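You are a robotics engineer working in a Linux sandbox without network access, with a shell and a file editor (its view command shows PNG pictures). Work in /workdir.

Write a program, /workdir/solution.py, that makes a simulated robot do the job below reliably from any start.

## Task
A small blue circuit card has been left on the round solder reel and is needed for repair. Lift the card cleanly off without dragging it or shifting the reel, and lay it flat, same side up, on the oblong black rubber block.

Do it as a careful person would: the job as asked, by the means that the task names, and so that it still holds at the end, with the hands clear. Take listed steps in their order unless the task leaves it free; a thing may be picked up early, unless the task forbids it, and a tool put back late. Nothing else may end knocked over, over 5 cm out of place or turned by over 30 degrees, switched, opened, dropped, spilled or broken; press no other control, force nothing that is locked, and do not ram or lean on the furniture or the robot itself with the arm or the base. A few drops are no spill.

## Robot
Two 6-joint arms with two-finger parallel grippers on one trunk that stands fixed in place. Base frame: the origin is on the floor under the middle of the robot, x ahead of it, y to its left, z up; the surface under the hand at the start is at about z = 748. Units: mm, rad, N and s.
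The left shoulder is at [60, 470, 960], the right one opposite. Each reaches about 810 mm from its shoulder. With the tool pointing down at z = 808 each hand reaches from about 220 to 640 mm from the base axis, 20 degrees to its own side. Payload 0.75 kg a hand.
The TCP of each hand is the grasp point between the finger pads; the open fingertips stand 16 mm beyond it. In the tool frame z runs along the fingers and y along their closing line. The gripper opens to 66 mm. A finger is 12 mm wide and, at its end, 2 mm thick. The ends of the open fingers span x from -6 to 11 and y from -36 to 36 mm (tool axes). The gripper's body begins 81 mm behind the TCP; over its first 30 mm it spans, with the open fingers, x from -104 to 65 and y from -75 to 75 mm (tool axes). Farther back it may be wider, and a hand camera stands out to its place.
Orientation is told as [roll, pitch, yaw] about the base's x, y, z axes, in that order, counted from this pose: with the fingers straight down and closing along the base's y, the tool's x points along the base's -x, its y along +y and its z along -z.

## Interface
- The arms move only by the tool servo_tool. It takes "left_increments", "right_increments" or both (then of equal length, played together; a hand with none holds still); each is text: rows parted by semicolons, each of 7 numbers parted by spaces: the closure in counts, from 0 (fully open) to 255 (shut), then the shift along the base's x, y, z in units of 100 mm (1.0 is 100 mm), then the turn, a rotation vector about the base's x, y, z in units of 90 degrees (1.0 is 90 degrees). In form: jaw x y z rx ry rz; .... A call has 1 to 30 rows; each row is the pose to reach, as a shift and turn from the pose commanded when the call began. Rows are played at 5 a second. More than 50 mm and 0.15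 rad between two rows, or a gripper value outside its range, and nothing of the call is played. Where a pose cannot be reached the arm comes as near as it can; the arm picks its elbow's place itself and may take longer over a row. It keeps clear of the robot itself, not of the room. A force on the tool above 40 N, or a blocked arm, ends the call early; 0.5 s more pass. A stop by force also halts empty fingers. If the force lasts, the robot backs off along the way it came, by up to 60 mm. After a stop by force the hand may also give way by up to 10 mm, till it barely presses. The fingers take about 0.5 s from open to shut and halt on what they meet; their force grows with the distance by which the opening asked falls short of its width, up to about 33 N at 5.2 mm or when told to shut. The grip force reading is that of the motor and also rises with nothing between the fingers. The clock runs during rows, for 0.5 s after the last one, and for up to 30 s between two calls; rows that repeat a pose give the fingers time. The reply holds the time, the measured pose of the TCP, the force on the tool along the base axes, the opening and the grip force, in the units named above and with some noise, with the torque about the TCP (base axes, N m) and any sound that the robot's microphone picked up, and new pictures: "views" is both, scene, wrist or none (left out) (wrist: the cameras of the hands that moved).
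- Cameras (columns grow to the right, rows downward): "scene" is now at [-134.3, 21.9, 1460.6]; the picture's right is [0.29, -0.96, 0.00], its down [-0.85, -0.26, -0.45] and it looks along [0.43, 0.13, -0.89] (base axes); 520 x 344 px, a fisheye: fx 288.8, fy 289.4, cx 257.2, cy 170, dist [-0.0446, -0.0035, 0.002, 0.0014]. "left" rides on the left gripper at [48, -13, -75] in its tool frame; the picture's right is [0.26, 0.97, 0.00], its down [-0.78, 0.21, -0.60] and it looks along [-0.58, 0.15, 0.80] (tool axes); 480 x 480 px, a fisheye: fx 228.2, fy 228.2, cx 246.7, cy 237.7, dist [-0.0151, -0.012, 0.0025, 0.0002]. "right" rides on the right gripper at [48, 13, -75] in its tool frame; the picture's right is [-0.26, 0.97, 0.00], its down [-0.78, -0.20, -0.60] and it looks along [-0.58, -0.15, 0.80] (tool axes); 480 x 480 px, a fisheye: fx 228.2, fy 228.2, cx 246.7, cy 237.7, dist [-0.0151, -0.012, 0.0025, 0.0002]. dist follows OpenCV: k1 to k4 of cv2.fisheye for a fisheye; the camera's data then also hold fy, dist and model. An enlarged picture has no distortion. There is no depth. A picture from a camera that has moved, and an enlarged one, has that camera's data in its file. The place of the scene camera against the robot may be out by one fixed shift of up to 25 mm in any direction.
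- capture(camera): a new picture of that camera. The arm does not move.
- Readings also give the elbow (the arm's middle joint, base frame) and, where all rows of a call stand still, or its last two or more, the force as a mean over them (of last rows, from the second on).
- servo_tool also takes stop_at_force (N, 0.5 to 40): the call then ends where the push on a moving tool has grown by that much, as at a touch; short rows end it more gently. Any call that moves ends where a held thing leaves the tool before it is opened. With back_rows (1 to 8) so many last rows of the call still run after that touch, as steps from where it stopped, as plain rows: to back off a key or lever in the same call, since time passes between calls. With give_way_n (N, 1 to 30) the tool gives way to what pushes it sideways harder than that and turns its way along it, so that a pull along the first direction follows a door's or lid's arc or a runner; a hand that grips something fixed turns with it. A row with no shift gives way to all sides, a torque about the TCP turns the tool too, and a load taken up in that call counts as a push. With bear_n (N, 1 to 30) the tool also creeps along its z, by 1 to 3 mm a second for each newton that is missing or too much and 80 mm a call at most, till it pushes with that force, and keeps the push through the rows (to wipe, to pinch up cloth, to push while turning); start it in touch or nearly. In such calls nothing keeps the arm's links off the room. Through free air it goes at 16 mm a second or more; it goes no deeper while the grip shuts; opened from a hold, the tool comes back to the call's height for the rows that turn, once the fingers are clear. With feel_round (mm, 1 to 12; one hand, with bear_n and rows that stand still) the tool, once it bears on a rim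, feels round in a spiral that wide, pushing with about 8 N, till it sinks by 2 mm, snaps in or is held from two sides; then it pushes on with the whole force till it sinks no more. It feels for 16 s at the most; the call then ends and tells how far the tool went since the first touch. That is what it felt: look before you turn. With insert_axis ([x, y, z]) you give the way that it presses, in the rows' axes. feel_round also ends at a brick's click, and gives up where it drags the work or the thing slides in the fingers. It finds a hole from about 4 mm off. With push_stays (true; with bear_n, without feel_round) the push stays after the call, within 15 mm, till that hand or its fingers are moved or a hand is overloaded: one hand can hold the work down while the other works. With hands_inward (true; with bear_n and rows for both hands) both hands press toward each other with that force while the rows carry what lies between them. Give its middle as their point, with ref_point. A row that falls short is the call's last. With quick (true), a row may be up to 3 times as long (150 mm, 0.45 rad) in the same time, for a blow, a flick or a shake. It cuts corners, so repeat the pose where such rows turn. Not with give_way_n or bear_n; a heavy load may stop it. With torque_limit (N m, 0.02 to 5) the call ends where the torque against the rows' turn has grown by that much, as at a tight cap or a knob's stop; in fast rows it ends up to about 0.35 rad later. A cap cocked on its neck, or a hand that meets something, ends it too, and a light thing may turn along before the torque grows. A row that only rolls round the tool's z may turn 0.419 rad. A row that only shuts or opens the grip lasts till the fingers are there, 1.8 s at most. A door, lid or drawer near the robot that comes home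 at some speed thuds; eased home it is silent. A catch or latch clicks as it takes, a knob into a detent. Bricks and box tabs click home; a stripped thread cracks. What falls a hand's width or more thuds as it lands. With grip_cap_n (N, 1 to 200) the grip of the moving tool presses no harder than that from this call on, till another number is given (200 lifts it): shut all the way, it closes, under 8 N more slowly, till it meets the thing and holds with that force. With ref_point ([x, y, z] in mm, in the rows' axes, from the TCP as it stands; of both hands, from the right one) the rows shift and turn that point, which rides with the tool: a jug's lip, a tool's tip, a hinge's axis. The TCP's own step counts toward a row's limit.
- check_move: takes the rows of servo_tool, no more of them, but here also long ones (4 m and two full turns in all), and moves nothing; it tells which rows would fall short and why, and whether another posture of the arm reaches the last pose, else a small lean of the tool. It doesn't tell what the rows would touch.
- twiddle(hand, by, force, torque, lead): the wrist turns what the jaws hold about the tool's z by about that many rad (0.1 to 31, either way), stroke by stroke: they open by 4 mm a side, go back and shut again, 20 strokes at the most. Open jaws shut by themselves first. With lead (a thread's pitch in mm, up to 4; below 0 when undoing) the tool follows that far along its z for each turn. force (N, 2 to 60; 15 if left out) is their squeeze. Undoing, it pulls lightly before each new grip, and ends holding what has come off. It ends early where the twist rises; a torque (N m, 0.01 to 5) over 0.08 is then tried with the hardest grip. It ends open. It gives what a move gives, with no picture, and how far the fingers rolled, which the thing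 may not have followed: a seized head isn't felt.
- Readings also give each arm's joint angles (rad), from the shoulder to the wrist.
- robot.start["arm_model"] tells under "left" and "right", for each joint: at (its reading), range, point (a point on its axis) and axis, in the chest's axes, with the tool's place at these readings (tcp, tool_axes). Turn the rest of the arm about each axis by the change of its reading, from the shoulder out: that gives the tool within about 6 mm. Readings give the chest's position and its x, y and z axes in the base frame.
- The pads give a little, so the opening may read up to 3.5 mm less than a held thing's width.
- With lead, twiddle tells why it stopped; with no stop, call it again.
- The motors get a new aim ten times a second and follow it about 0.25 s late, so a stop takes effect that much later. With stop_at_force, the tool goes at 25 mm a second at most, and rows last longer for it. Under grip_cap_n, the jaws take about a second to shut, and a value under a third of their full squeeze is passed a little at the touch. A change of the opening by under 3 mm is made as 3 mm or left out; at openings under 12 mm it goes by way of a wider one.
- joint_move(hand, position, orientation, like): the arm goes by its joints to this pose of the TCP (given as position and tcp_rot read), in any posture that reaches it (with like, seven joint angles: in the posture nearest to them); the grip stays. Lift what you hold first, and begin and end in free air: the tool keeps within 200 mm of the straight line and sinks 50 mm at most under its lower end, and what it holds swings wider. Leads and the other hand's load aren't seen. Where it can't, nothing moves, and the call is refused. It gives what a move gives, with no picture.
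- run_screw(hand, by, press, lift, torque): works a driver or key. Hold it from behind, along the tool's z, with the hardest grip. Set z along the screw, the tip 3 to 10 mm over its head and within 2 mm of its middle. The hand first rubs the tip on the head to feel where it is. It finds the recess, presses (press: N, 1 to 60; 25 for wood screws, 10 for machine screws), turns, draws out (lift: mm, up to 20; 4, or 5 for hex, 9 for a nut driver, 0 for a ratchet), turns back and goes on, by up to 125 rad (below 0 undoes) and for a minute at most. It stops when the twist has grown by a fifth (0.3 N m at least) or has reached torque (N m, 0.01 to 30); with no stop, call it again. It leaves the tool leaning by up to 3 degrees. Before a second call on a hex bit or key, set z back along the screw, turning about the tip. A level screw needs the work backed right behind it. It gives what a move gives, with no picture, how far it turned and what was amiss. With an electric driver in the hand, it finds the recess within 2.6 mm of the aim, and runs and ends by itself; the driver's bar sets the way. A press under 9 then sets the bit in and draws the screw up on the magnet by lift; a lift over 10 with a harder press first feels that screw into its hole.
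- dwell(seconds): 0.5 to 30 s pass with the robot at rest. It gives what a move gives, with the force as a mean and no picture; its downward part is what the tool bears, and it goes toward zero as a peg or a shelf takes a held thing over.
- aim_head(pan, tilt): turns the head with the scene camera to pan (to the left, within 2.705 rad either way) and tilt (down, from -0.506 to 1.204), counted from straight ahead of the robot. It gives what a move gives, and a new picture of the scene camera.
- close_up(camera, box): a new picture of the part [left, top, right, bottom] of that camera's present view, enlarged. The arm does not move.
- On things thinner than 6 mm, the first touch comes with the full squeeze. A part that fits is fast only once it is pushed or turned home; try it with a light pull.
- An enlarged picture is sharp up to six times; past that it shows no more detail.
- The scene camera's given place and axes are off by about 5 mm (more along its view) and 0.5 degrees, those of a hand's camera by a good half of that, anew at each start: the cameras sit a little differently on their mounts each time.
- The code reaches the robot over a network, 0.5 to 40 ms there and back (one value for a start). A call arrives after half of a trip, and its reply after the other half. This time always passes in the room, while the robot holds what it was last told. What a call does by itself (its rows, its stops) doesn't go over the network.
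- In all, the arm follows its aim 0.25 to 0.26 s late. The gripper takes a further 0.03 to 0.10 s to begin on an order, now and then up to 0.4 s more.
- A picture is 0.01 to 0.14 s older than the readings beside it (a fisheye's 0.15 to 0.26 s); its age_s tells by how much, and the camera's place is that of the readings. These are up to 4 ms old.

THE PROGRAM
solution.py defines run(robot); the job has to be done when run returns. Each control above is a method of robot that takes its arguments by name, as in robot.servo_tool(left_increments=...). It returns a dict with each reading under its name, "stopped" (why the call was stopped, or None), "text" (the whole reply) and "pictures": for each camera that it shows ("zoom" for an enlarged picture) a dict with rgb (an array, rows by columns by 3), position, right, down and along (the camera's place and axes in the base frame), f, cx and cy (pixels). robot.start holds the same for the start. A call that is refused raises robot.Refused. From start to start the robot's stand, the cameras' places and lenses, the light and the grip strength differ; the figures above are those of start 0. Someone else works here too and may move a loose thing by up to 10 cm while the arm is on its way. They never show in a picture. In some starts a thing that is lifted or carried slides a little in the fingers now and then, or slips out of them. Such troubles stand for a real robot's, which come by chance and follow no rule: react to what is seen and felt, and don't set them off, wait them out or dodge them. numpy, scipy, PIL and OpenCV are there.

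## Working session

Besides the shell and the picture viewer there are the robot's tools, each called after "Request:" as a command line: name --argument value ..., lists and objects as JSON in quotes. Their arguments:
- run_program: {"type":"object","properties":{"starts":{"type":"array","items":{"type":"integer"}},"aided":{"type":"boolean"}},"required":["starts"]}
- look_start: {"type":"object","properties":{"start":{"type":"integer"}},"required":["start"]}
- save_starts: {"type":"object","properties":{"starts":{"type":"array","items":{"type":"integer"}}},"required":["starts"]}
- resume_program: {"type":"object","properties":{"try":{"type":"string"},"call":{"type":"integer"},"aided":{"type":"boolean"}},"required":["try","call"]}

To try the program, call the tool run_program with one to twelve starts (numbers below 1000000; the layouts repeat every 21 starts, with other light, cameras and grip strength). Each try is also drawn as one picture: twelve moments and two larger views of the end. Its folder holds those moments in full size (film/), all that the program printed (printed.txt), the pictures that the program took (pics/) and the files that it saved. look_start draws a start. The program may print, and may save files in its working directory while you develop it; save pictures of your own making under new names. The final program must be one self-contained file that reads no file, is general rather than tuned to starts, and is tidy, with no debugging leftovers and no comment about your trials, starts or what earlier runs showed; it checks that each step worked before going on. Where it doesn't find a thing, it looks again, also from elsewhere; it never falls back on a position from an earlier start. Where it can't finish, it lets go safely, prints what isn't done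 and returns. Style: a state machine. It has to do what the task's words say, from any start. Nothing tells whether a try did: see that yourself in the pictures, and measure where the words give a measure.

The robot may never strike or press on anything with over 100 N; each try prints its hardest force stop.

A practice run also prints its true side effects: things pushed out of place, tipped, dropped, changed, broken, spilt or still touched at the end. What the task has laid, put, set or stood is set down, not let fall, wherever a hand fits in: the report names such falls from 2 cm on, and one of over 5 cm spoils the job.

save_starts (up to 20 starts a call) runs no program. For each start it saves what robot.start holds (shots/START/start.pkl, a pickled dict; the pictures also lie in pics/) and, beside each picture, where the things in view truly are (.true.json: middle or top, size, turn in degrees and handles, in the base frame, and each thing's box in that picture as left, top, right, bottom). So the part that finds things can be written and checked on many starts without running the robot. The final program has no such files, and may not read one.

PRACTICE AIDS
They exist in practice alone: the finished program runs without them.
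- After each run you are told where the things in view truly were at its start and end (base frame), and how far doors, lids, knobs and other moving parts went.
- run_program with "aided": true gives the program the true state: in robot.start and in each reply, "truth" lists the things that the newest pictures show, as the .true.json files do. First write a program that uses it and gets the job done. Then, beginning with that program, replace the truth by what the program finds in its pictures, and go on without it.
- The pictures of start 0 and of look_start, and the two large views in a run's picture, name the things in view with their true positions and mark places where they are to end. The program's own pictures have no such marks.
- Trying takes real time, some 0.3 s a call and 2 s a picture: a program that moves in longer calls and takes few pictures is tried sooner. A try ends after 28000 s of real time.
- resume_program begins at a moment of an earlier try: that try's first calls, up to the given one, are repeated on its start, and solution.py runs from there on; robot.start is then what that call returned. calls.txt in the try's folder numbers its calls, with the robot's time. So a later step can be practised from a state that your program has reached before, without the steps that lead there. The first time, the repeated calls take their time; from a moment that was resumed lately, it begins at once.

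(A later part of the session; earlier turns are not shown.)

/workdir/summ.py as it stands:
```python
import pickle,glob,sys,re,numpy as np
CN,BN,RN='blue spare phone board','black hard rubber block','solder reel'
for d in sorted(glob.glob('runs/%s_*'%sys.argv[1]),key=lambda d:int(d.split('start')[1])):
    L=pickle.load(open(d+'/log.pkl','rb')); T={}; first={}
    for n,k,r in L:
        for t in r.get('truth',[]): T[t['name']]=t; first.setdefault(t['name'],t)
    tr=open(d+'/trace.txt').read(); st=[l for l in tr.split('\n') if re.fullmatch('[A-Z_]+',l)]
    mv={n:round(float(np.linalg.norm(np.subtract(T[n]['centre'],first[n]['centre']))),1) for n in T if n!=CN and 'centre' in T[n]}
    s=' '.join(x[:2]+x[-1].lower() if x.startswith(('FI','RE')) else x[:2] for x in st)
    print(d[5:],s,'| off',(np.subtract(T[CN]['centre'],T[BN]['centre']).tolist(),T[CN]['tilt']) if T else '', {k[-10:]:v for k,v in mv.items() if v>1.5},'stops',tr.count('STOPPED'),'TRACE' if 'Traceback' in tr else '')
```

Request:
run_program --starts '[3,4,6,7,8,9]' --aided true

```text
start 3: the program ran to its end; ended at 61 s after 49 calls; force stops 0; side effects: none; picture: runs/017_start3/film.png
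truly, at the start (base frame, mm): blue spare phone board middle [480.0, -16.0, 788.0], turned -92.0 degrees; black hard rubber block middle [385.0, 75.0, 766.0], turned -80.0 degrees; solder reel middle [487.0, -24.0, 775.0], turned -90.0 degrees; zoom knob middle [395.0, 265.0, 947.0], turned to 60.0 degrees (shut 0.0, open 240.0); microscope head middle [426.0, 260.0, 939.0], slid to -0.3 (shut -20.0, open 30.0); ring lamp dial middle [378.0, 267.0, 866.0], turned to 0.0 degrees (shut 0.0, open 180.0); hot-air gun middle [428.0, 139.0, 789.0], turned -61.0 degrees; focus knob middle [565.0, 241.0, 863.0], turned to -3.2 degrees (shut -200.0, open 300.0); steel tweezers leaf middle [373.0, -45.0, 767.0], turned to -0.0 degrees (shut 0.0, open 4.0); lid middle [426.0, 327.0, 787.0], turned -90.0 degrees; steel tweezers middle [380.0, -36.0, 767.0], turned 77.0 degrees; white coded backlight module middle [409.0, 298.0, 761.0], turned -98.0 degrees; red silicone mat middle [450.0, 52.0, 761.0], turned -90.0 degrees; small phone display middle [394.0, -128.0, 761.0], turned -136.0 degrees; phone board middle [421.0, 14.0, 764.0], turned -89.0 degrees; narrow charging board middle [405.0, -76.0, 762.0], turned -171.0 degrees
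truly, at the end (base frame, mm): blue spare phone board middle [385.0, 75.0, 772.0], turned -80.0 degrees; black hard rubber block middle [385.0, 75.0, 766.0], turned -80.0 degrees; solder reel middle [487.0, -24.0, 775.0], turned -90.0 degrees; burnt charging port middle [408.0, 24.0, 765.0], turned -89.0 degrees; hot-air gun middle [429.0, 138.0, 789.0], turned -61.0 degrees; phone board middle [421.0, 14.0, 764.0], turned -89.0 degrees; red silicone mat middle [450.0, 52.0, 761.0], turned -90.0 degrees; steel tweezers leaf middle [373.0, -45.0, 767.0], turned to -0.0 degrees (shut 0.0, open 4.0); steel tweezers middle [380.0, -36.0, 767.0], turned 77.0 degrees; ring lamp dial middle [378.0, 267.0, 866.0], turned to 0.0 degrees (shut 0.0, open 180.0); zoom knob middle [395.0, 265.0, 947.0], turned to 60.0 degrees (shut 0.0, open 240.0); microscope head middle [426.0, 260.0, 939.0], slid to -0.3 (shut -20.0, open 30.0); small shield can middle [435.0, -66.0, 761.0], turned -90.0 degrees; narrow charging board middle [405.0, -76.0, 762.0], turned -171.0 degrees; scrap microphone board middle [451.0, -78.0, 763.0], turned -162.0 degrees; cream paper strip middle [421.0, -104.0, 760.0], its own corners [[408.0, -99.0, 760.0], [408.0, -109.0, 760.0], [434.0, -109.0, 760.0], [434.0, -99.0, 760.0]], 100% lying open
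truly, parts that move: zoom knob turns from 0 (shut) to 240 (open) degrees: 60 at the start, 60 to 60 on the way, 60 at the end; microscope head slides from -20 (shut) to 30 (open) mm: -0.3 at the start, -0.3 to -0.3 on the way, -0.3 at the end; ring lamp dial turns from 0 (shut) to 180 (open) degrees: 0 at the start, 0 to 0 on the way, 0 at the end; focus knob turns from -200 (shut) to 300 (open) degrees: -3.2 at the start, -3.2 to -3.2 on the way, -3.2 at the end; steel tweezers leaf turns from 0 (shut) to 4 (open) degrees: -0 at the start, -0 to -0 on the way, -0 at the end; syringe plunger slides from 0 (shut) to 45 (open) mm: 0 at the start, 0 to 0 on the way, 0 at the end
The card lies flat on the block.

start 4: the program ran to its end; ended at 68 s after 57 calls; force stops 0; side effects: none; picture: runs/017_start4/film.png
truly, at the start (base frame, mm): blue spare phone board middle [429.0, 34.0, 788.0], turned -92.0 degrees; black hard rubber block middle [335.0, 125.0, 766.0], turned -80.0 degrees; solder reel middle [437.0, 26.0, 775.0], turned -90.0 degrees; microscope head middle [375.0, 310.0, 939.0], slid to -0.3 (shut -20.0, open 30.0); zoom knob middle [345.0, 315.0, 947.0], turned to 60.0 degrees (shut 0.0, open 240.0); ring lamp dial middle [328.0, 317.0, 866.0], turned to 0.0 degrees (shut 0.0, open 180.0); syringe plunger middle [400.0, -98.0, 780.0], slid to 0.0 (shut 0.0, open 45.0); gold screwdriver middle [373.0, -89.0, 767.0], turned -9.0 degrees; small phone display middle [344.0, -78.0, 761.0], turned -136.0 degrees; narrow charging board middle [355.0, -26.0, 762.0], turned -171.0 degrees; steel tweezers middle [330.0, 14.0, 767.0], turned 77.0 degrees; cream paper strip middle [371.0, -54.0, 760.0], its own corners [[358.0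, -49.0, 760.0], [358.0, -59.0, 760.0], [384.0, -59.0, 760.0], [384.0, -49.0, 760.0]], 100% lying open; steel tweezers leaf middle [323.0, 5.0, 767.0], turned to -0.0 degrees (shut 0.0, open 4.0); grey rubber boot middle [362.0, -107.0, 762.0], turned -115.0 degrees; scrap microphone board middle [401.0, -28.0, 763.0], turned -162.0 degrees; small shield can middle [385.0, -15.0, 761.0], turned -90.0 degrees
truly, at the end (base frame, mm): blue spare phone board middle [335.0, 125.0, 772.0], turned -80.0 degrees; black hard rubber block middle [335.0, 125.0, 766.0], turned -80.0 degrees; solder reel middle [437.0, 26.0, 775.0], turned -90.0 degrees; hot-air gun middle [379.0, 188.0, 789.0], turned -61.0 degrees; burnt charging port middle [358.0, 74.0, 765.0], turned -89.0 degrees; phone board middle [371.0, 64.0, 764.0], turned -89.0 degrees; red silicone mat middle [400.0, 102.0, 761.0], turned -90.0 degrees; steel tweezers leaf middle [323.0, 5.0, 767.0], turned to -0.0 degrees (shut 0.0, open 4.0); steel tweezers middle [330.0, 14.0, 767.0], turned 77.0 degrees; microscope head middle [375.0, 310.0, 939.0], slid to -0.3 (shut -20.0, open 30.0); zoom knob middle [345.0, 315.0, 947.0], turned to 60.0 degrees (shut 0.0, open 240.0); ring lamp dial middle [328.0, 317.0, 866.0], turned to 0.0 degrees (shut 0.0, open 180.0); small shield can middle [385.0, -15.0, 761.0], turned -90.0 degrees; narrow charging board middle [355.0, -26.0, 762.0], turned -171.0 degrees; scrap microphone board middle [401.0, -28.0, 763.0], turned -162.0 degrees; cream paper strip middle [371.0, -54.0, 760.0], its own corners [[358.0, -49.0, 760.0], [358.0, -59.0, 760.0], [384.0, -59.0, 760.0], [384.0, -49.0, 760.0]], 100% lying open
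truly, parts that move: microscope head slides from -20 (shut) to 30 (open) mm: -0.3 at the start, -0.3 to -0.3 on the way, -0.3 at the end; zoom knob turns from 0 (shut) to 240 (open) degrees: 60 at the start, 60 to 60 on the way, 60 at the end; ring lamp dial turns from 0 (shut) to 180 (open) degrees: 0 at the start, 0 to 0 on the way, 0 at the end; syringe plunger slides from 0 (shut) to 45 (open) mm: 0 at the start, 0 to 0 on the way, 0 at the end; steel tweezers leaf turns from 0 (shut) to 4 (open) degrees: -0 at the start, -0 to -0 on the way, -0 at the end; focus knob turns from -200 (shut) to 300 (open) degrees: -3.2 at the start, -3.2 to -3.2 on the way, -3.2 at the end
The card lies flat on the block.

start 6: the program ran to its end; ended at 64 s after 53 calls; force stops 0; side effects: none; picture: runs/017_start6/film.png
truly, at the start (base frame, mm): blue spare phone board middle [480.0, -16.0, 788.0], turned -92.0 degrees; black hard rubber block middle [385.0, 75.0, 766.0], turned -80.0 degrees; solder reel middle [487.0, -24.0, 775.0], turned -90.0 degrees; zoom knob middle [395.0, 265.0, 947.0], turned to 60.0 degrees (shut 0.0, open 240.0); microscope head middle [426.0, 260.0, 939.0], slid to -0.3 (shut -20.0, open 30.0); ring lamp dial middle [378.0, 267.0, 866.0], turned to 0.0 degrees (shut 0.0, open 180.0); hot-air gun middle [428.0, 139.0, 789.0], turned -61.0 degrees; red silicone mat middle [450.0, 52.0, 761.0], turned -90.0 degrees; phone board middle [421.0, 14.0, 764.0], turned -89.0 degrees; focus knob middle [565.0, 241.0, 863.0], turned to -3.2 degrees (shut -200.0, open 300.0); steel tweezers leaf middle [373.0, -45.0, 767.0], turned to -0.0 degrees (shut 0.0, open 4.0); steel tweezers middle [380.0, -36.0, 767.0], turned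 77.0 degrees; white coded backlight module middle [409.0, 298.0, 761.0], turned -98.0 degrees; lid middle [426.0, 327.0, 787.0], turned -90.0 degrees; green tip cleaner tin middle [426.0, 327.0, 781.0], turned -90.0 degrees; small phone display middle [394.0, -128.0, 761.0], turned -136.0 degrees
truly, at the end (base frame, mm): blue spare phone board middle [387.0, 76.0, 772.0], turned -80.0 degrees; black hard rubber block middle [385.0, 75.0, 766.0], turned -80.0 degrees; solder reel middle [486.0, -23.0, 775.0], turned -90.0 degrees; hot-air gun middle [429.0, 137.0, 789.0], turned -61.0 degrees; burnt charging port middle [408.0, 24.0, 765.0], turned -89.0 degrees; phone board middle [421.0, 14.0, 764.0], turned -89.0 degrees; red silicone mat middle [450.0, 52.0, 761.0], turned -90.0 degrees; steel tweezers leaf middle [373.0, -45.0, 767.0], turned to -0.0 degrees (shut 0.0, open 4.0); steel tweezers middle [380.0, -36.0, 767.0], turned 77.0 degrees; microscope head middle [426.0, 260.0, 939.0], slid to -0.3 (shut -20.0, open 30.0); zoom knob middle [395.0, 265.0, 947.0], turned to 60.0 degrees (shut 0.0, open 240.0); ring lamp dial middle [378.0, 267.0, 866.0], turned to 0.0 degrees (shut 0.0, open 180.0); small shield can middle [435.0, -66.0, 761.0], turned -90.0 degrees; narrow charging board middle [405.0, -76.0, 762.0], turned -171.0 degrees; scrap microphone board middle [451.0, -78.0, 763.0], turned -162.0 degrees; cream paper strip middle [421.0, -104.0, 760.0], its own corners [[408.0, -99.0, 760.0], [408.0, -109.0, 760.0], [434.0, -109.0, 760.0], [434.0, -99.0, 760.0]], 100% lying open
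truly, parts that move: zoom knob turns from 0 (shut) to 240 (open) degrees: 60 at the start, 60 to 60 on the way, 60 at the end; microscope head slides from -20 (shut) to 30 (open) mm: -0.3 at the start, -0.3 to -0.3 on the way, -0.3 at the end; ring lamp dial turns from 0 (shut) to 180 (open) degrees: 0 at the start, 0 to 0 on the way, 0 at the end; focus knob turns from -200 (shut) to 300 (open) degrees: -3.2 at the start, -3.2 to -3.2 on the way, -3.2 at the end; steel tweezers leaf turns from 0 (shut) to 4 (open) degrees: -0 at the start, -0 to -0 on the way, -0 at the end; syringe plunger slides from 0 (shut) to 45 (open) mm: 0 at the start, 0 to 0 on the way, 0 at the end
The card lies flat on the block.

start 7: the program ran to its end; ended at 63 s after 50 calls; force stops 0; side effects: none; picture: runs/017_start7/film.png
truly, at the start (base frame, mm): blue spare phone board middle [430.0, 34.0, 788.0], turned -92.0 degrees; black hard rubber block middle [335.0, 125.0, 766.0], turned -80.0 degrees; solder reel middle [437.0, 26.0, 775.0], turned -90.0 degrees; zoom knob middle [345.0, 315.0, 947.0], turned to 60.0 degrees (shut 0.0, open 240.0); microscope head middle [376.0, 310.0, 939.0], slid to -0.3 (shut -20.0, open 30.0); ring lamp dial middle [328.0, 317.0, 866.0], turned to 0.0 degrees (shut 0.0, open 180.0); focus knob middle [515.0, 291.0, 863.0], turned to -3.2 degrees (shut -200.0, open 300.0); steel tweezers leaf middle [323.0, 5.0, 767.0], turned to -0.0 degrees (shut 0.0, open 4.0); steel tweezers middle [330.0, 14.0, 767.0], turned 77.0 degrees; microscope middle [425.0, 399.0, 895.0], turned -98.0 degrees; narrow charging board middle [355.0, -26.0, 762.0], turned -171.0 degrees; small phone display middle [344.0, -78.0, 761.0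], turned -136.0 degrees; gold screwdriver middle [373.0, -89.0, 767.0], turned -9.0 degrees; syringe plunger middle [400.0, -98.0, 780.0], slid to 0.0 (shut 0.0, open 45.0); cream paper strip middle [371.0, -54.0, 760.0], its own corners [[358.0, -49.0, 760.0], [358.0, -59.0, 760.0], [384.0, -59.0, 760.0], [384.0, -49.0, 760.0]], 100% lying open; small shield can middle [385.0, -15.0, 761.0], turned -90.0 degrees
truly, at the end (base frame, mm): blue spare phone board middle [334.0, 126.0, 772.0], turned -79.0 degrees; black hard rubber block middle [335.0, 125.0, 766.0], turned -80.0 degrees; solder reel middle [437.0, 26.0, 775.0], turned -90.0 degrees; hot-air gun middle [379.0, 188.0, 789.0], turned -61.0 degrees; burnt charging port middle [358.0, 74.0, 765.0], turned -89.0 degrees; phone board middle [371.0, 64.0, 764.0], turned -89.0 degrees; zoom knob middle [345.0, 315.0, 947.0], turned to 60.0 degrees (shut 0.0, open 240.0); red silicone mat middle [400.0, 102.0, 761.0], turned -90.0 degrees; microscope head middle [376.0, 310.0, 939.0], slid to -0.3 (shut -20.0, open 30.0); ring lamp dial middle [328.0, 317.0, 866.0], turned to 0.0 degrees (shut 0.0, open 180.0); steel tweezers leaf middle [323.0, 5.0, 767.0], turned to -0.0 degrees (shut 0.0, open 4.0); steel tweezers middle [330.0, 14.0, 767.0], turned 77.0 degrees; small shield can middle [385.0, -15.0, 761.0], turned -90.0 degrees; narrow charging board middle [355.0, -26.0, 762.0], turned -171.0 degrees; scrap microphone board middle [401.0, -28.0, 763.0], turned -162.0 degrees; cream paper strip middle [371.0, -54.0, 760.0], its own corners [[358.0, -49.0, 760.0], [358.0, -59.0, 760.0], [384.0, -59.0, 760.0], [384.0, -49.0, 760.0]], 100% lying open
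truly, parts that move: zoom knob turns from 0 (shut) to 240 (open) degrees: 60 at the start, 60 to 60 on the way, 60 at the end; microscope head slides from -20 (shut) to 30 (open) mm: -0.3 at the start, -0.3 to -0.3 on the way, -0.3 at the end; ring lamp dial turns from 0 (shut) to 180 (open) degrees: 0 at the start, 0 to 0 on the way, 0 at the end; focus knob turns from -200 (shut) to 300 (open) degrees: -3.2 at the start, -3.2 to -3.2 on the way, -3.2 at the end; steel tweezers leaf turns from 0 (shut) to 4 (open) degrees: -0 at the start, -0 to -0 on the way, -0 at the end; syringe plunger slides from 0 (shut) to 45 (open) mm: 0 at the start, 0 to 0 on the way, 0 at the end
The card lies flat on the block.

start 8: the program ran to its end; ended at 58 s after 45 calls; force stops 0; side effects: none; picture: runs/017_start8/film.png
truly, at the start (base frame, mm): blue spare phone board middle [430.0, -16.0, 788.0], turned -92.0 degrees; black hard rubber block middle [335.0, 75.0, 766.0], turned -80.0 degrees; solder reel middle [437.0, -24.0, 775.0], turned -90.0 degrees; zoom knob middle [345.0, 265.0, 947.0], turned to 60.0 degrees (shut 0.0, open 240.0); microscope head middle [376.0, 260.0, 939.0], slid to -0.3 (shut -20.0, open 30.0); syringe plunger middle [400.0, -148.0, 780.0], slid to 0.0 (shut 0.0, open 45.0); ring lamp dial middle [328.0, 267.0, 866.0], turned to 0.0 degrees (shut 0.0, open 180.0); gold screwdriver middle [373.0, -139.0, 767.0], turned -9.0 degrees; small phone display middle [344.0, -128.0, 761.0], turned -136.0 degrees; grey rubber boot middle [362.0, -157.0, 762.0], turned -115.0 degrees; cream paper strip middle [371.0, -104.0, 760.0], its own corners [[358.0, -99.0, 760.0], [358.0, -109.0, 760.0], [384.0, -109.0, 760.0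], [384.0, -99.0, 760.0]], 100% lying open; narrow charging board middle [355.0, -76.0, 762.0], turned -171.0 degrees; steel tweezers middle [330.0, -36.0, 767.0], turned 77.0 degrees; steel tweezers leaf middle [323.0, -45.0, 767.0], turned to -0.0 degrees (shut 0.0, open 4.0); paper scrap middle [399.0, -128.0, 760.0], its own corners [[383.0, -117.0, 760.0], [381.0, -134.0, 760.0], [415.0, -138.0, 760.0], [417.0, -121.0, 760.0]], 100% lying open; scrap microphone board middle [401.0, -78.0, 763.0], turned -162.0 degrees
truly, at the end (base frame, mm): blue spare phone board middle [336.0, 80.0, 772.0], turned -80.0 degrees; black hard rubber block middle [335.0, 75.0, 766.0], turned -80.0 degrees; solder reel middle [436.0, -24.0, 775.0], turned -90.0 degrees; hot-air gun middle [379.0, 138.0, 789.0], turned -61.0 degrees; burnt charging port middle [358.0, 24.0, 765.0], turned -89.0 degrees; red silicone mat middle [400.0, 52.0, 761.0], turned -90.0 degrees; phone board middle [371.0, 14.0, 764.0], turned -89.0 degrees; microscope head middle [376.0, 260.0, 939.0], slid to -0.3 (shut -20.0, open 30.0); zoom knob middle [345.0, 265.0, 947.0], turned to 60.0 degrees (shut 0.0, open 240.0); ring lamp dial middle [328.0, 267.0, 866.0], turned to 0.0 degrees (shut 0.0, open 180.0); steel tweezers leaf middle [323.0, -45.0, 767.0], turned to -0.0 degrees (shut 0.0, open 4.0); steel tweezers middle [330.0, -36.0, 767.0], turned 77.0 degrees; small shield can middle [385.0, -65.0, 761.0], turned -90.0 degrees; narrow charging board middle [355.0, -76.0, 762.0], turned -171.0 degrees; scrap microphone board middle [401.0, -78.0, 763.0], turned -162.0 degrees; cream paper strip middle [371.0, -104.0, 760.0], its own corners [[358.0, -99.0, 760.0], [358.0, -109.0, 760.0], [384.0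, -109.0, 760.0], [384.0, -99.0, 760.0]], 100% lying open
truly, parts that move: zoom knob turns from 0 (shut) to 240 (open) degrees: 60 at the start, 60 to 60 on the way, 60 at the end; microscope head slides from -20 (shut) to 30 (open) mm: -0.3 at the start, -0.3 to -0.3 on the way, -0.3 at the end; syringe plunger slides from 0 (shut) to 45 (open) mm: 0 at the start, 0 to 0 on the way, 0 at the end; ring lamp dial turns from 0 (shut) to 180 (open) degrees: 0 at the start, 0 to 0 on the way, 0 at the end; steel tweezers leaf turns from 0 (shut) to 4 (open) degrees: -0 at the start, -0 to -0 on the way, -0 at the end; focus knob turns from -200 (shut) to 300 (open) degrees: -3.2 at the start, -3.2 to -3.2 on the way, -3.2 at the end
The card lies flat on the block.

start 9: the program ran to its end; ended at 123 s after 100 calls; force stops 0; side effects: none; picture: runs/017_start9/film.png
truly, at the start (base frame, mm): blue spare phone board middle [480.0, -16.0, 788.0], turned -92.0 degrees; black hard rubber block middle [385.0, 75.0, 766.0], turned -80.0 degrees; solder reel middle [487.0, -24.0, 775.0], turned -90.0 degrees; zoom knob middle [395.0, 265.0, 947.0], turned to 60.0 degrees (shut 0.0, open 240.0); microscope head middle [425.0, 260.0, 939.0], slid to -0.3 (shut -20.0, open 30.0); ring lamp dial middle [378.0, 267.0, 866.0], turned to 0.0 degrees (shut 0.0, open 180.0); small phone display middle [394.0, -128.0, 761.0], turned -136.0 degrees; gold screwdriver middle [423.0, -139.0, 767.0], turned -9.0 degrees; syringe plunger middle [450.0, -148.0, 780.0], slid to 0.0 (shut 0.0, open 45.0); grey rubber boot middle [412.0, -157.0, 762.0], turned -115.0 degrees; steel tweezers leaf middle [373.0, -45.0, 767.0], turned to -0.0 degrees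 (shut 0.0, open 4.0); steel tweezers middle [380.0, -36.0, 767.0], turned 77.0 degrees; narrow charging board middle [405.0, -76.0, 762.0], turned -171.0 degrees; cream paper strip middle [421.0, -104.0, 760.0], its own corners [[408.0, -99.0, 760.0], [408.0, -109.0, 760.0], [434.0, -109.0, 760.0], [434.0, -99.0, 760.0]], 100% lying open; hot-air gun middle [428.0, 139.0, 789.0], turned -61.0 degrees; paper scrap middle [449.0, -128.0, 760.0], its own corners [[433.0, -117.0, 760.0], [431.0, -134.0, 760.0], [465.0, -138.0, 760.0], [467.0, -121.0, 760.0]], 100% lying open
truly, at the end (base frame, mm): blue spare phone board middle [385.0, 75.0, 772.0], turned -80.0 degrees; black hard rubber block middle [385.0, 75.0, 766.0], turned -80.0 degrees; solder reel middle [483.0, -20.0, 775.0], turned -90.0 degrees; burnt charging port middle [409.0, 25.0, 765.0], turned -90.0 degrees; phone board middle [421.0, 15.0, 764.0], turned -90.0 degrees; red silicone mat middle [450.0, 52.0, 761.0], turned -90.0 degrees; hot-air gun middle [430.0, 137.0, 789.0], turned -61.0 degrees; steel tweezers leaf middle [373.0, -44.0, 767.0], turned to -0.0 degrees (shut 0.0, open 4.0); steel tweezers middle [380.0, -36.0, 767.0], turned 77.0 degrees; narrow charging board middle [405.0, -76.0, 762.0], turned -171.0 degrees; small shield can middle [435.0, -65.0, 761.0], turned -90.0 degrees; scrap microphone board middle [451.0, -78.0, 763.0], turned -162.0 degrees; zoom knob middle [395.0, 265.0, 947.0], turned to 60.0 degrees (shut 0.0, open 240.0); microscope head middle [425.0, 260.0, 939.0], slid to -0.3 (shut -20.0, open 30.0); ring lamp dial middle [378.0, 267.0, 866.0], turned to 0.0 degrees (shut 0.0, open 180.0); cream paper strip middle [421.0, -104.0, 760.0], its own corners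 [[408.0, -99.0, 760.0], [408.0, -109.0, 760.0], [434.0, -109.0, 760.0], [434.0, -99.0, 760.0]], 100% lying open
truly, parts that move: zoom knob turns from 0 (shut) to 240 (open) degrees: 60 at the start, 60 to 60 on the way, 60 at the end; microscope head slides from -20 (shut) to 30 (open) mm: -0.3 at the start, -0.3 to -0.3 on the way, -0.3 at the end; ring lamp dial turns from 0 (shut) to 180 (open) degrees: 0 at the start, 0 to 0 on the way, 0 at the end; syringe plunger slides from 0 (shut) to 45 (open) mm: 0 at the start, 0 to 0 on the way, 0 at the end; steel tweezers leaf turns from 0 (shut) to 4 (open) degrees: -0 at the start, -0 to -0 on the way, -0 at the end
CARRY was halted: stopped in row 6 (right hand): the held thing left the tool; the commanded pose is now the measured one
The card lies flat on the block.
```

```bash
cd /workdir && python3 summ.py 017
```

```text
017_start3 SU FId ME AP GR LI FIk CA LO REe VE REt | off ([0.0, 0.0, 6.0], 0) {} stops 0 
017_start4 SU FId ME AP GR LI FIk CA LO REe VE REt | off ([0.0, 0.0, 6.0], 0) {} stops 0 
017_start6 SU FId ME AP GR LI FIk CA LO REe VE REt | off ([2.0, 1.0, 6.0], 0) {'ot-air gun': 2.2} stops 0 
017_start7 SU FId ME AP GR LI FIk CA LO REe VE REt | off ([-1.0, 1.0, 6.0], 0) {} stops 0 
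017_start8 SU FId ME AP GR LI FIk CA LO REe VE REt | off ([1.0, 5.0, 6.0], 0) {} stops 0 
017_start9 SU FId ME AP GR LI FIk CA REr FId ME AP GR LI FIk CA LO REe VE REt | off ([0.0, 0.0, 6.0], 0) {'older reel': 5.7, 'ot-air gun': 2.8} stops 1 
```

```bash
cd /workdir && ls && cat build.sh && wc -l src/*.py && cat src/1_geometry.py src/2_vision.py
```

```text
__pycache__
build.sh
e1.py
e2.py
e3.py
e4.py
final.py
fing.py
fing2.py
fr.py
fr2.py
lib0.py
mont.py
pics
runs
shots
solution.py
src
src_v1
start0
summ.py
t1.py
t2.py
t3.py
t4.py
tab.py
tv.py
tv2.py
tv3.py
tv4.py
tv5.py
tv6.py
v
vis.py
#!/bin/bash
cd /workdir
cat src/1_geometry.py src/2_vision.py src/3_arm.py src/4_job.py > final.py
if [ "$1" = final ]; then cp final.py solution.py; else cat final.py src/debug.py $1 > solution.py; fi
python3 -m py_compile solution.py && wc -l solution.py
  158 src/1_geometry.py
  286 src/2_vision.py
  233 src/3_arm.py
  345 src/4_job.py
   55 src/debug.py
   23 src/exp1.py
   18 src/exp2.py
 1118 total
"""Lift the blue circuit card off the solder reel and lay it flat on the black rubber block.

The right hand takes the card by its two long edges where it overhangs the reel. The arm is soft
and its readings are off, so every fine step is steered by the wrist camera, which sees the
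fingers, the card and the block in one picture. Units are mm, rad and N.
"""
from collections import Counter
from contextlib import suppress
from dataclasses import dataclass
from enum import Enum, auto
from itertools import product

import cv2
import numpy as np
from scipy.spatial.transform import Rotation

# ------------------------------------------------------------------------------------ geometry

X, Y, UP = np.eye(3)


def unit(v):
    return v / np.linalg.norm(v, axis=-1, keepdims=True)


def turn(rotation_vector):
    return Rotation.from_rotvec(rotation_vector).as_matrix()


def turn_of(matrix):
    return Rotation.from_matrix(matrix).as_rotvec()


@dataclass
class Pose:
    """A frame: `a @ b` chains frames, `a(points)` maps points out of the frame."""
    R: np.ndarray
    p: np.ndarray

    @staticmethod
    def from_axes(axes, position):
        u, _, v = np.linalg.svd(np.array(axes, float).T)
        return Pose(u @ v, np.array(position, float))

    @staticmethod
    def flat(position, yaw=0.0):
        return Pose(turn(UP * yaw), np.array(position, float))

    def __matmul__(self, other):
        return Pose(self.R @ other.R, self(other.p))

    def __call__(self, points):
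        return np.asarray(points, float) @ self.R.T + self.p

    def inv(self):
        return Pose(self.R.T, -self.R.T @ self.p)

    def moved(self, shift, spin=(0, 0, 0)):
        """Shifted along and turned about the outer axes."""
        return Pose(turn(spin) @ self.R, self.p + shift)

    def way_to(self, other):
        """The shift and turn that lead to the other pose, as six numbers."""
        return np.r_[other.p - self.p, turn_of(other.R @ self.R.T)]

    def facing(self, direction):
        """The same slab, with its long axis counted the way of the direction."""
        return self if self.R[:, 0] @ direction >= 0 else self @ Pose.flat([0, 0, 0], np.pi)

    @property
    def yaw(self):
        return np.arctan2(self.R[1, 0], self.R[0, 0])

    @property
    def slope(self):
        return np.arccos(np.clip(self.R[2, 2], -1, 1))


@dataclass
class Slab:
    """A flat oblong thing. Its frame is in the middle of its top, with x along its length."""
    length: float
    width: float
    thickness: float
    edge_radius: float
    corner_radius: float

    def corners(self, margin=0.0, z=0.0):
        return np.array([[i * (self.length / 2 + margin), j * (self.width / 2 + margin), z]
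                         for i, j in product((1, -1), repeat=2)])

    def outline(self, eye):
        """The four sides as they stand out for an eye at that point."""
        half, radius = np.array([self.length, self.width]) / 2, self.edge_radius
        sides = []
        for axis, sign in product((0, 1), (1, -1)):
            outward, along = np.eye(3)[axis] * sign, np.eye(3)[1 - axis]
            flank_shows = eye @ outward > half[axis] - radius
            base = outward * (half[axis] - radius) + UP * (radius - self.thickness if flank_shows else -radius)
            normal = unit(np.cross(along, eye - base))
            normal *= np.sign(normal @ outward)
            span = half[1 - axis] - self.corner_radius
            steps = np.linspace(-span, span, int(2 * span) + 1)[:, None]
            sides.append((base + radius * normal + steps * along, normal, along))
        return sides


CARD = Slab(49, 32, 1, 0, 2.5)
BLOCK = Slab(78, 28, 8, 2, 4)
REEL_RADIUS = 22.5
LABEL_RADIUS = 20.5

FULL_OPENING = 66.0
TIP_FRONT, TIP_BACK, TIP_Z = 8.0, -2.0, 16.0    # corners of a fingertip, in tool axes
BACK_FLARE = np.radians(20)                     # a finger widens by this angle behind its tip


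def label_outline(_eye):
    """The rim of the reel's round label."""
    angles = np.arange(0, 2 * np.pi, 1 / LABEL_RADIUS)
    outward = np.stack([np.cos(angles), np.sin(angles), 0 * angles], 1)
    return [(LABEL_RADIUS * outward, outward, np.cross(UP, outward))]


def finger_outline(_eye):
    """The tip, back edge and front edge of each wide open finger, in tool axes."""
    sides = []
    for sign in (1, -1):
        y = sign * FULL_OPENING / 2
        for corner, along, steps, outward in (
                ([TIP_FRONT, y, TIP_Z], -X, np.arange(1, 9.1, 0.5), -sign * Y),
                ([TIP_BACK, y, TIP_Z], [-0.34, sign * 0.1, -0.94], np.arange(1, 23), -sign * Y),
                ([TIP_FRONT, y + sign * 1.5, TIP_Z], [0.17, sign * 0.42, -0.89], np.arange(1, 23), X)):
            along = unit(np.array(along))
            sides.append((corner + steps[:, None] * along, outward, along))
    return sides


def finger_pieces(opening, margin=1.0):
    """Convex pieces that cover both fingers, in tool axes."""
    for sign, bottom in product((1, -1), range(0, 70, 10)):
        yield [[tip + flare * h + np.sign(flare) * margin, sign * (opening / 2 + face + bulge * h),
                TIP_Z - (h or -margin)]
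               for h in (bottom, bottom + 10)
               for tip, flare in ((TIP_FRONT, 0.19), (TIP_BACK, -0.36))
               for face, bulge in ((-margin / 2, 0.1), (1.5 + margin, 0.48))]


def leaning_fingers(lean, along, depth):
    """The fingers astride a card, in its frame, pointing down and by `lean` toward its +x end.

    The lowest corner of their tips is at x = along, and `depth` below the card's underside.
    """
    cos, sin = np.cos(lean), np.sin(lean)
    axes = np.array([[cos, 0, sin], [0, -1, 0], [sin, 0, -cos]]).T
    return Pose(axes, np.array([along, 0, -CARD.thickness - depth]) - axes @ [TIP_BACK, 0, TIP_Z])


# -------------------------------------------------------------------------------------- vision

class View:
    """A picture with its camera, and the parts of it where nearer things are in the way."""

    def __init__(self, picture):
        self.rgb = picture["rgb"].astype(np.float32)
        self.pose = Pose.from_axes([picture[axis] for axis in ("right", "down", "along")], picture["position"])
        self.focal = np.array([picture["f"], picture.get("fy", picture["f"])])
        self.centre = np.array([picture["cx"], picture["cy"]])
        self.fisheye = picture["dist"] if picture.get("model") == "fisheye" else None
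        self.hidden = np.zeros(self.rgb.shape[:2], np.uint8)

    def project(self, points):
        local = self.pose.inv()(points)
        if self.fisheye is None:
            return self.centre + self.focal * local[..., :2] / np.maximum(local[..., 2:], 1e-3)
        radius = np.hypot(local[..., 0], local[..., 1])
        angle = np.arctan2(radius, local[..., 2])
        bent = angle * (1 + sum(k * angle ** (2 * i + 2) for i, k in enumerate(self.fisheye)))
        return self.centre + self.focal * local[..., :2] * (bent / np.maximum(radius, 1e-9))[..., None]

    def sample(self, pixels):
        """The colours at a 2-d array of pixels, and which of them are in plain view."""
        pixels = np.clip(pixels, -1e4, 1e4).astype(np.float32)
        rgb = cv2.remap(self.rgb, pixels, None, cv2.INTER_LINEAR, borderMode=cv2.BORDER_REPLICATE)
        return rgb, cv2.remap(self.hidden, pixels, None, cv2.INTER_NEAREST, borderValue=1) == 0

    def plan(self, frame, half_x, half_y, step):
        """A view from straight above of the frame's xy plane."""
        x, y = np.meshgrid(*(np.linspace(-half, half, 2 * int(half / step) + 1) for half in (half_x, half_y)))
        return self.sample(self.project(frame(np.stack([x, y, 0 * x], -1))))

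    def hide(self, points):
        pixels = np.clip(self.project(points), -3000, 3000).astype(np.int32)
        cv2.fillConvexPoly(self.hidden, cv2.convexHull(pixels), 1)

    def box_round(self, points):
        """A square within the picture that takes in the points."""
        pixels, size = self.project(points), np.array(self.hidden.shape[::-1])
        half = np.clip(np.ptp(pixels, axis=0).max() / 2, 40, 150)
        middle = np.clip((pixels.min(0) + pixels.max(0)) / 2, half, size - half)
        return [int(edge) for edge in (*(middle - half), *(middle + half))]


def blueness(rgb):
    return (rgb[..., 2] - rgb[..., :2].max(-1)) / (rgb.max(-1) + 15)


def greenness(rgb):
    return (rgb[..., 1] - rgb[..., ::2].max(-1)) / (rgb.max(-1) + 15)


def greyness(rgb):
    return (rgb.min(-1) - rgb.max(-1)) / (rgb.max(-1) + 15)


def darkness(rgb):
    return -0.5 * np.log(rgb.max(-1) + 15)


def fine_detail(rgb):
    light = np.log(rgb.mean(-1) + 20)
    return np.clip(abs(light - cv2.medianBlur(light, 5)) / 0.08, 0, 1)


def find_edges(view, points, outward, along, reach, feature):
    """Search across an outline, `reach` mm either way, for where the feature drops.

    Gives the edges' pixels, their normals (mm per pixel), and which were found and were in view.
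    """
    pixels = view.project(points)
    tangent = view.project(points + along) - pixels
    scale = np.median(np.linalg.norm(tangent, axis=1))
    tangent = unit(tangent)
    normal = np.stack([-tangent[:, 1], tangent[:, 0]], 1)
    normal *= np.sign(((view.project(points + outward) - pixels) * normal).sum(1))[:, None]

    def strips(offsets):
        grid = pixels[:, None] + offsets[..., None] * normal[:, None]
        samples = [view.sample(grid + tangent[:, None] * aside * scale) for aside in (-0.33, 0, 0.33)]
        return np.mean([rgb for rgb, _ in samples], 0), samples[1][1]

    step = 0.5
    blur = round(max(2.0, 0.55 * scale) / step)
    span = int(np.ceil(max(reach * scale, 1.5) / step))
    rgb, seen = strips(np.arange(-span - 2 * blur, span + 2 * blur + 1)[None] * step)
    value = feature(cv2.blur(rgb, (blur | 1, 1)))
    tried = np.arange(-span, span + 1)
    inner, outer = tried + span + blur, tried + span + 3 * blur
    drop = (value[:, inner] - value[:, outer]) * (seen[:, inner] & seen[:, outer])
    best = np.argmax(drop * (1 - 0.3 * (tried / span) ** 2), 1)
    offset = tried[best] * step
    for _ in range(2):
        rgb, _ = strips(offset[:, None] + np.arange(-blur, blur + 1) * step)
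        beyond = rgb[:, -2:].mean(1, keepdims=True)
        contrast = rgb[:, :2].mean(1, keepdims=True) - beyond
        inside = np.clip(((rgb - beyond) * contrast).sum(2) / ((contrast ** 2).sum(2) + 1), 0, 1)
        offset = offset + (inside.sum(1) - blur - 0.5) * step
    in_view = seen[:, inner[span]] & seen[:, outer[span]]
    found = in_view & (drop[np.arange(len(points)), best] > 0.06)
    return pixels + offset[:, None] * normal, normal / scale, found, in_view


@dataclass
class Fit:
    """A fitted pose with, for each side, the edge points in view and those that bear it out."""
    pose: Pose
    in_view: np.ndarray
    agreeing: np.ndarray

    def holds(self, share, sides):
        """Whether so many sides are each borne out by that share of their points."""
        return np.sum((self.agreeing >= 5) & (self.agreeing >= share * self.in_view)) >= sides


def fit_outline(view, outline, guess, feature, leeway, reaches=(3, 3, 1.5, 0.8, 0.6)):
    """Fit an outline to the picture's edges. `leeway` says how far the guess may be off."""
    pose, stiffness = guess, 1 / np.square(leeway)
    probes = np.diag([0.01] * 3 + [1e-4] * 3)
    for reach in reaches:
        sides = outline(pose.inv()(view.pose.p))
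        points, outward, along = (np.concatenate([np.broadcast_to(side[i], side[0].shape) for side in sides])
                                  for i in range(3))
        edges, normals, found, in_view = find_edges(view, pose(points), outward @ pose.R.T, along @ pose.R.T,
                                                    reach, feature)

        def miss(trial):
            return ((view.project(trial(points)) - edges) * normals).sum(1)

        for _ in range(6):
            error = miss(pose)
            slopes = np.stack([(miss(pose.moved(d[:3], d[3:])) - error) / d.sum() for d in probes], 1)
            weight = found / (1 + (error / max(0.12, reach / 5)) ** 2) / 0.3 ** 2
            change = -np.linalg.solve(slopes.T @ (slopes * weight[:, None]) + np.diag(stiffness),
                                      slopes.T @ (weight * error) + stiffness * guess.way_to(pose))
            pose = pose.moved(change[:3], change[3:])
    side_of = np.repeat(np.arange(len(sides)), [len(side[0]) for side in sides])
    return Fit(pose, np.bincount(side_of, in_view), np.bincount(side_of, found & (abs(miss(pose)) < 0.35)))


def rim_step(rims, cap):
    """How much the first channel drops across each side, from -1 to 1, for the mean and worst side."""
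    steps = [np.clip(inner[..., 0] / (inner[..., -1] + 0.05) - outer[..., 0] / (outer[..., -1] + 0.05), -cap, cap)
             * np.minimum(inner[..., -1], outer[..., -1]) / cap for inner, outer in rims]
    return np.mean(steps, 0), np.min(steps, 0)


class CardLook:
    """Blue and full of small parts. From afar, the reel's green label beside it tells it too."""
    slab = CARD

    def __init__(self, label_weight=0.0):
        self.label_weight = label_weight

    @staticmethod
    def channels(rgb):
        return [np.clip(blueness(rgb), -0.4, 0.15), np.clip((blueness(rgb) - 0.02) / 0.2, 0, 1),
                np.clip((greenness(rgb) - 0.15) / 0.15, 0, 1), fine_detail(rgb)]

    def score(self, inside, rims):
        mean, worst = rim_step(rims, 0.4)
        around = np.max([outer for _, outer in rims], 0)
        blue = np.minimum(inside[..., 1] / 0.45, 1) - around[..., 1]
        label = np.minimum(around[..., 2] / 0.4, 1) - 3 * inside[..., 2]
        detail = np.minimum(inside[..., 3] / 0.4, 1)
        return 0.7 * mean + 0.3 * worst + 0.6 * blue + 0.4 * (detail - 1) + self.label_weight * label


class BlockLook:
    """Plain, not bright and with little colour, on a coloured ground."""
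    slab = BLOCK

    @staticmethod
    def channels(rgb):
        unlike = (np.clip((rgb.max(-1) - 170) / 50, 0, 1) + np.clip((-greyness(rgb) - 0.22) / 0.15, 0, 1)
                  + 0.5 * fine_detail(rgb))
        return [np.clip(greyness(rgb), -0.45, -0.15), unlike]

    @staticmethod
    def score(inside, rims):
        mean, worst = rim_step(rims, 0.25)
        return 0.6 * mean + 0.4 * worst - inside[..., 1] / (inside[..., -1] + 0.05)


def box_mean(image, width, height, dx=0.0, dy=0.0):
    mean = cv2.blur(image, (int(width) | 1, int(height) | 1), borderType=cv2.BORDER_CONSTANT)
    return cv2.warpAffine(mean, np.float32([[1, 0, -dx], [0, 1, -dy]]), image.shape[1::-1])


def search_slab(view, look, centre, half, heights=(0,), step=1.5):
    """The likeliest flat places of a slab within `half` of the centre, as (score, pose), best first."""
    eye, cells = view.pose.p, int(half / step)
    size, length, width = 2 * cells + 1, look.slab.length / step, look.slab.width / step
    band = max(1, round(3 / step))
    gap = band / 2 + 0.7
    found = []
    for height in heights:
        middle = centre + (centre - eye) * height / (centre[2] - eye[2])
        rgb, seen = (cv2.resize(layer.astype(np.float32), (size, size), interpolation=cv2.INTER_AREA)
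                     for layer in view.plan(Pose.flat(middle), (cells + 0.5) * step, (cells + 0.5) * step, step / 2))
        layers = np.dstack([channel * seen for channel in look.channels(rgb)] + [seen]).astype(np.float32)
        for degrees in range(0, 180, 6):
            turned = cv2.warpAffine(layers, cv2.getRotationMatrix2D((cells, cells), degrees, 1), (size, size))
            rims = [[box_mean(turned, band, width - 3, dx=sign * (length / 2 + g)) for g in (-gap, gap)]
                    for sign in (1, -1)]
            rims += [[box_mean(turned, length - 3, band, dy=sign * (width / 2 + g)) for g in (-gap, gap)]
                     for sign in (1, -1)]
            score = look.score(box_mean(turned, length - 2, width - 2), rims).astype(np.float32)
            for _ in range(2):
                _, best, _, (x, y) = cv2.minMaxLoc(score)
                offset = Pose.flat([(x - cells) * step, (y - cells) * step, 0])
                found.append((best, Pose.flat(middle, np.radians(degrees)) @ offset))
                cv2.circle(score, (x, y), int(length / 2), -9, -1)
    distinct = []
    for score, pose in sorted(found, key=lambda entry: -entry[0]):
        if all(np.linalg.norm(np.cross(unit(other.p - eye), pose.p - eye)) > look.slab.width / 2
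               for _, other in distinct):
            distinct.append((score, pose))
    return distinct[:3]


def fit_card(view, guess):
    """The card's pose near the guess, or None."""
    fit = fit_outline(view, CARD.outline, guess, lambda rgb: np.maximum(blueness(rgb), -0.15), [5, 5, 15, 0.08, 0.08, 0.1])
    return fit.pose if fit.holds(0.6, 3) and fit.agreeing.sum() > 0.55 * fit.in_view.sum() else None


def is_blue(view, card):
    rgb, seen = view.plan(card, CARD.length / 2 - 1, CARD.width / 2 - 1, 0.5)
    return np.mean(seen & (blueness(rgb) > 0.1)) > 0.12


def fit_block(view, guess):
    """The pose of the level block near the guess, or None."""
    fit = fit_outline(view, BLOCK.outline, Pose.flat(guess.p, guess.yaw), greyness, [5, 5, 15, 0.002, 0.002, 0.1])
    return fit.pose if fit.holds(0.6, 3) and fit.agreeing.sum() > 0.6 * fit.in_view.sum() else None


def track_block(view, last):
    """The pose of a block that is mostly hidden, within a few mm of where it last was, or None."""
    fits = [fit_outline(view, BLOCK.outline, Pose.flat(last([dx, dy, 0]), last.yaw), greyness,
                        [5, 5, 2, 0.002, 0.002, 0.03], reaches=(2.5, 1.5, 0.8, 0.6))
            for dx, dy in ((0, 0), (0, 4), (0, -4), (4, 0), (-4, 0))]
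    fit = max(fits, key=lambda each: 2 * each.agreeing.sum() - each.in_view.sum())
    return fit.pose if fit.holds(0.5, 2) and fit.agreeing.sum() > 0.6 * fit.in_view.sum() else None


def find_card(view, centre, half, heights=(-24, -12, 0, 12, 24)):
    fits = (fit_card(view, pose) for score, pose in search_slab(view, CardLook(0.3), centre, half, heights) if score > 0.4)
    return next((card for card in fits if card and is_blue(view, card)), None)


def find_block(view, centre, half, heights=(-12, 0, 12)):
    fits = (fit_block(view, pose) for score, pose in search_slab(view, BlockLook(), centre, half, heights) if score > 0.3)
    return next(filter(None, fits), None)


def find_reel(view, card):
    """The middle of the reel under the card, from the part of its label that shows, or None."""
    view.hide(card(CARD.corners(0.5)))
    top = card @ Pose.flat(-UP * CARD.thickness)
    (points, outward, _), = label_outline(None)
    steps = np.arange(-30, 31.0)
    middles = np.array([[x, y, 0] for x, y in product(steps, steps)])
    (inner, inner_seen), (outer, outer_seen) = (
        view.sample(view.project(top(middles[:, None] + points[::2] + d * outward[::2]))) for d in (-1, 1))
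    drop = np.clip(greenness(inner), 0, 0.3) - np.clip(greenness(outer), 0, 0.3)
    guess = top @ Pose.flat(middles[np.argmax((drop * (inner_seen & outer_seen)).sum(1))])
    fit = fit_outline(view, label_outline, guess, lambda rgb: np.maximum(greenness(rgb), 0),
                      [3, 3, 0.01, 1e-4, 1e-4, 1e-4], reaches=(1.2, 0.8))
    return fit.pose.p if fit.agreeing[0] >= 25 and np.linalg.norm(fit.pose.p - card.p) < REEL_RADIUS else None


def find_fingers(view, guess):
    """The true pose of the wide open fingers, or None if they don't stand out from the ground."""
    points, outward = (np.concatenate([np.broadcast_to(side[i], side[0].shape) for side in finger_outline(None)])[::3]
                       for i in range(2))
    shifts = np.array(list(product(np.arange(-10, 10.1, 0.8), repeat=3)))
    inner, outer = (darkness(view.sample(view.project(guess(shifts[:, None] + points + d * outward)))[0])
                    for d in (-0.9, 0.9))
    best = guess @ Pose.flat(shifts[np.argmax(np.clip(inner - outer, -0.3, 0.3).mean(1))])
    fit = fit_outline(view, finger_outline, best, darkness, [5, 5, 5, 0.004, 0.004, 0.004], reaches=(1.2, 0.8, 0.6))
    return fit.pose if fit.holds(0.7, 5) else None
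```

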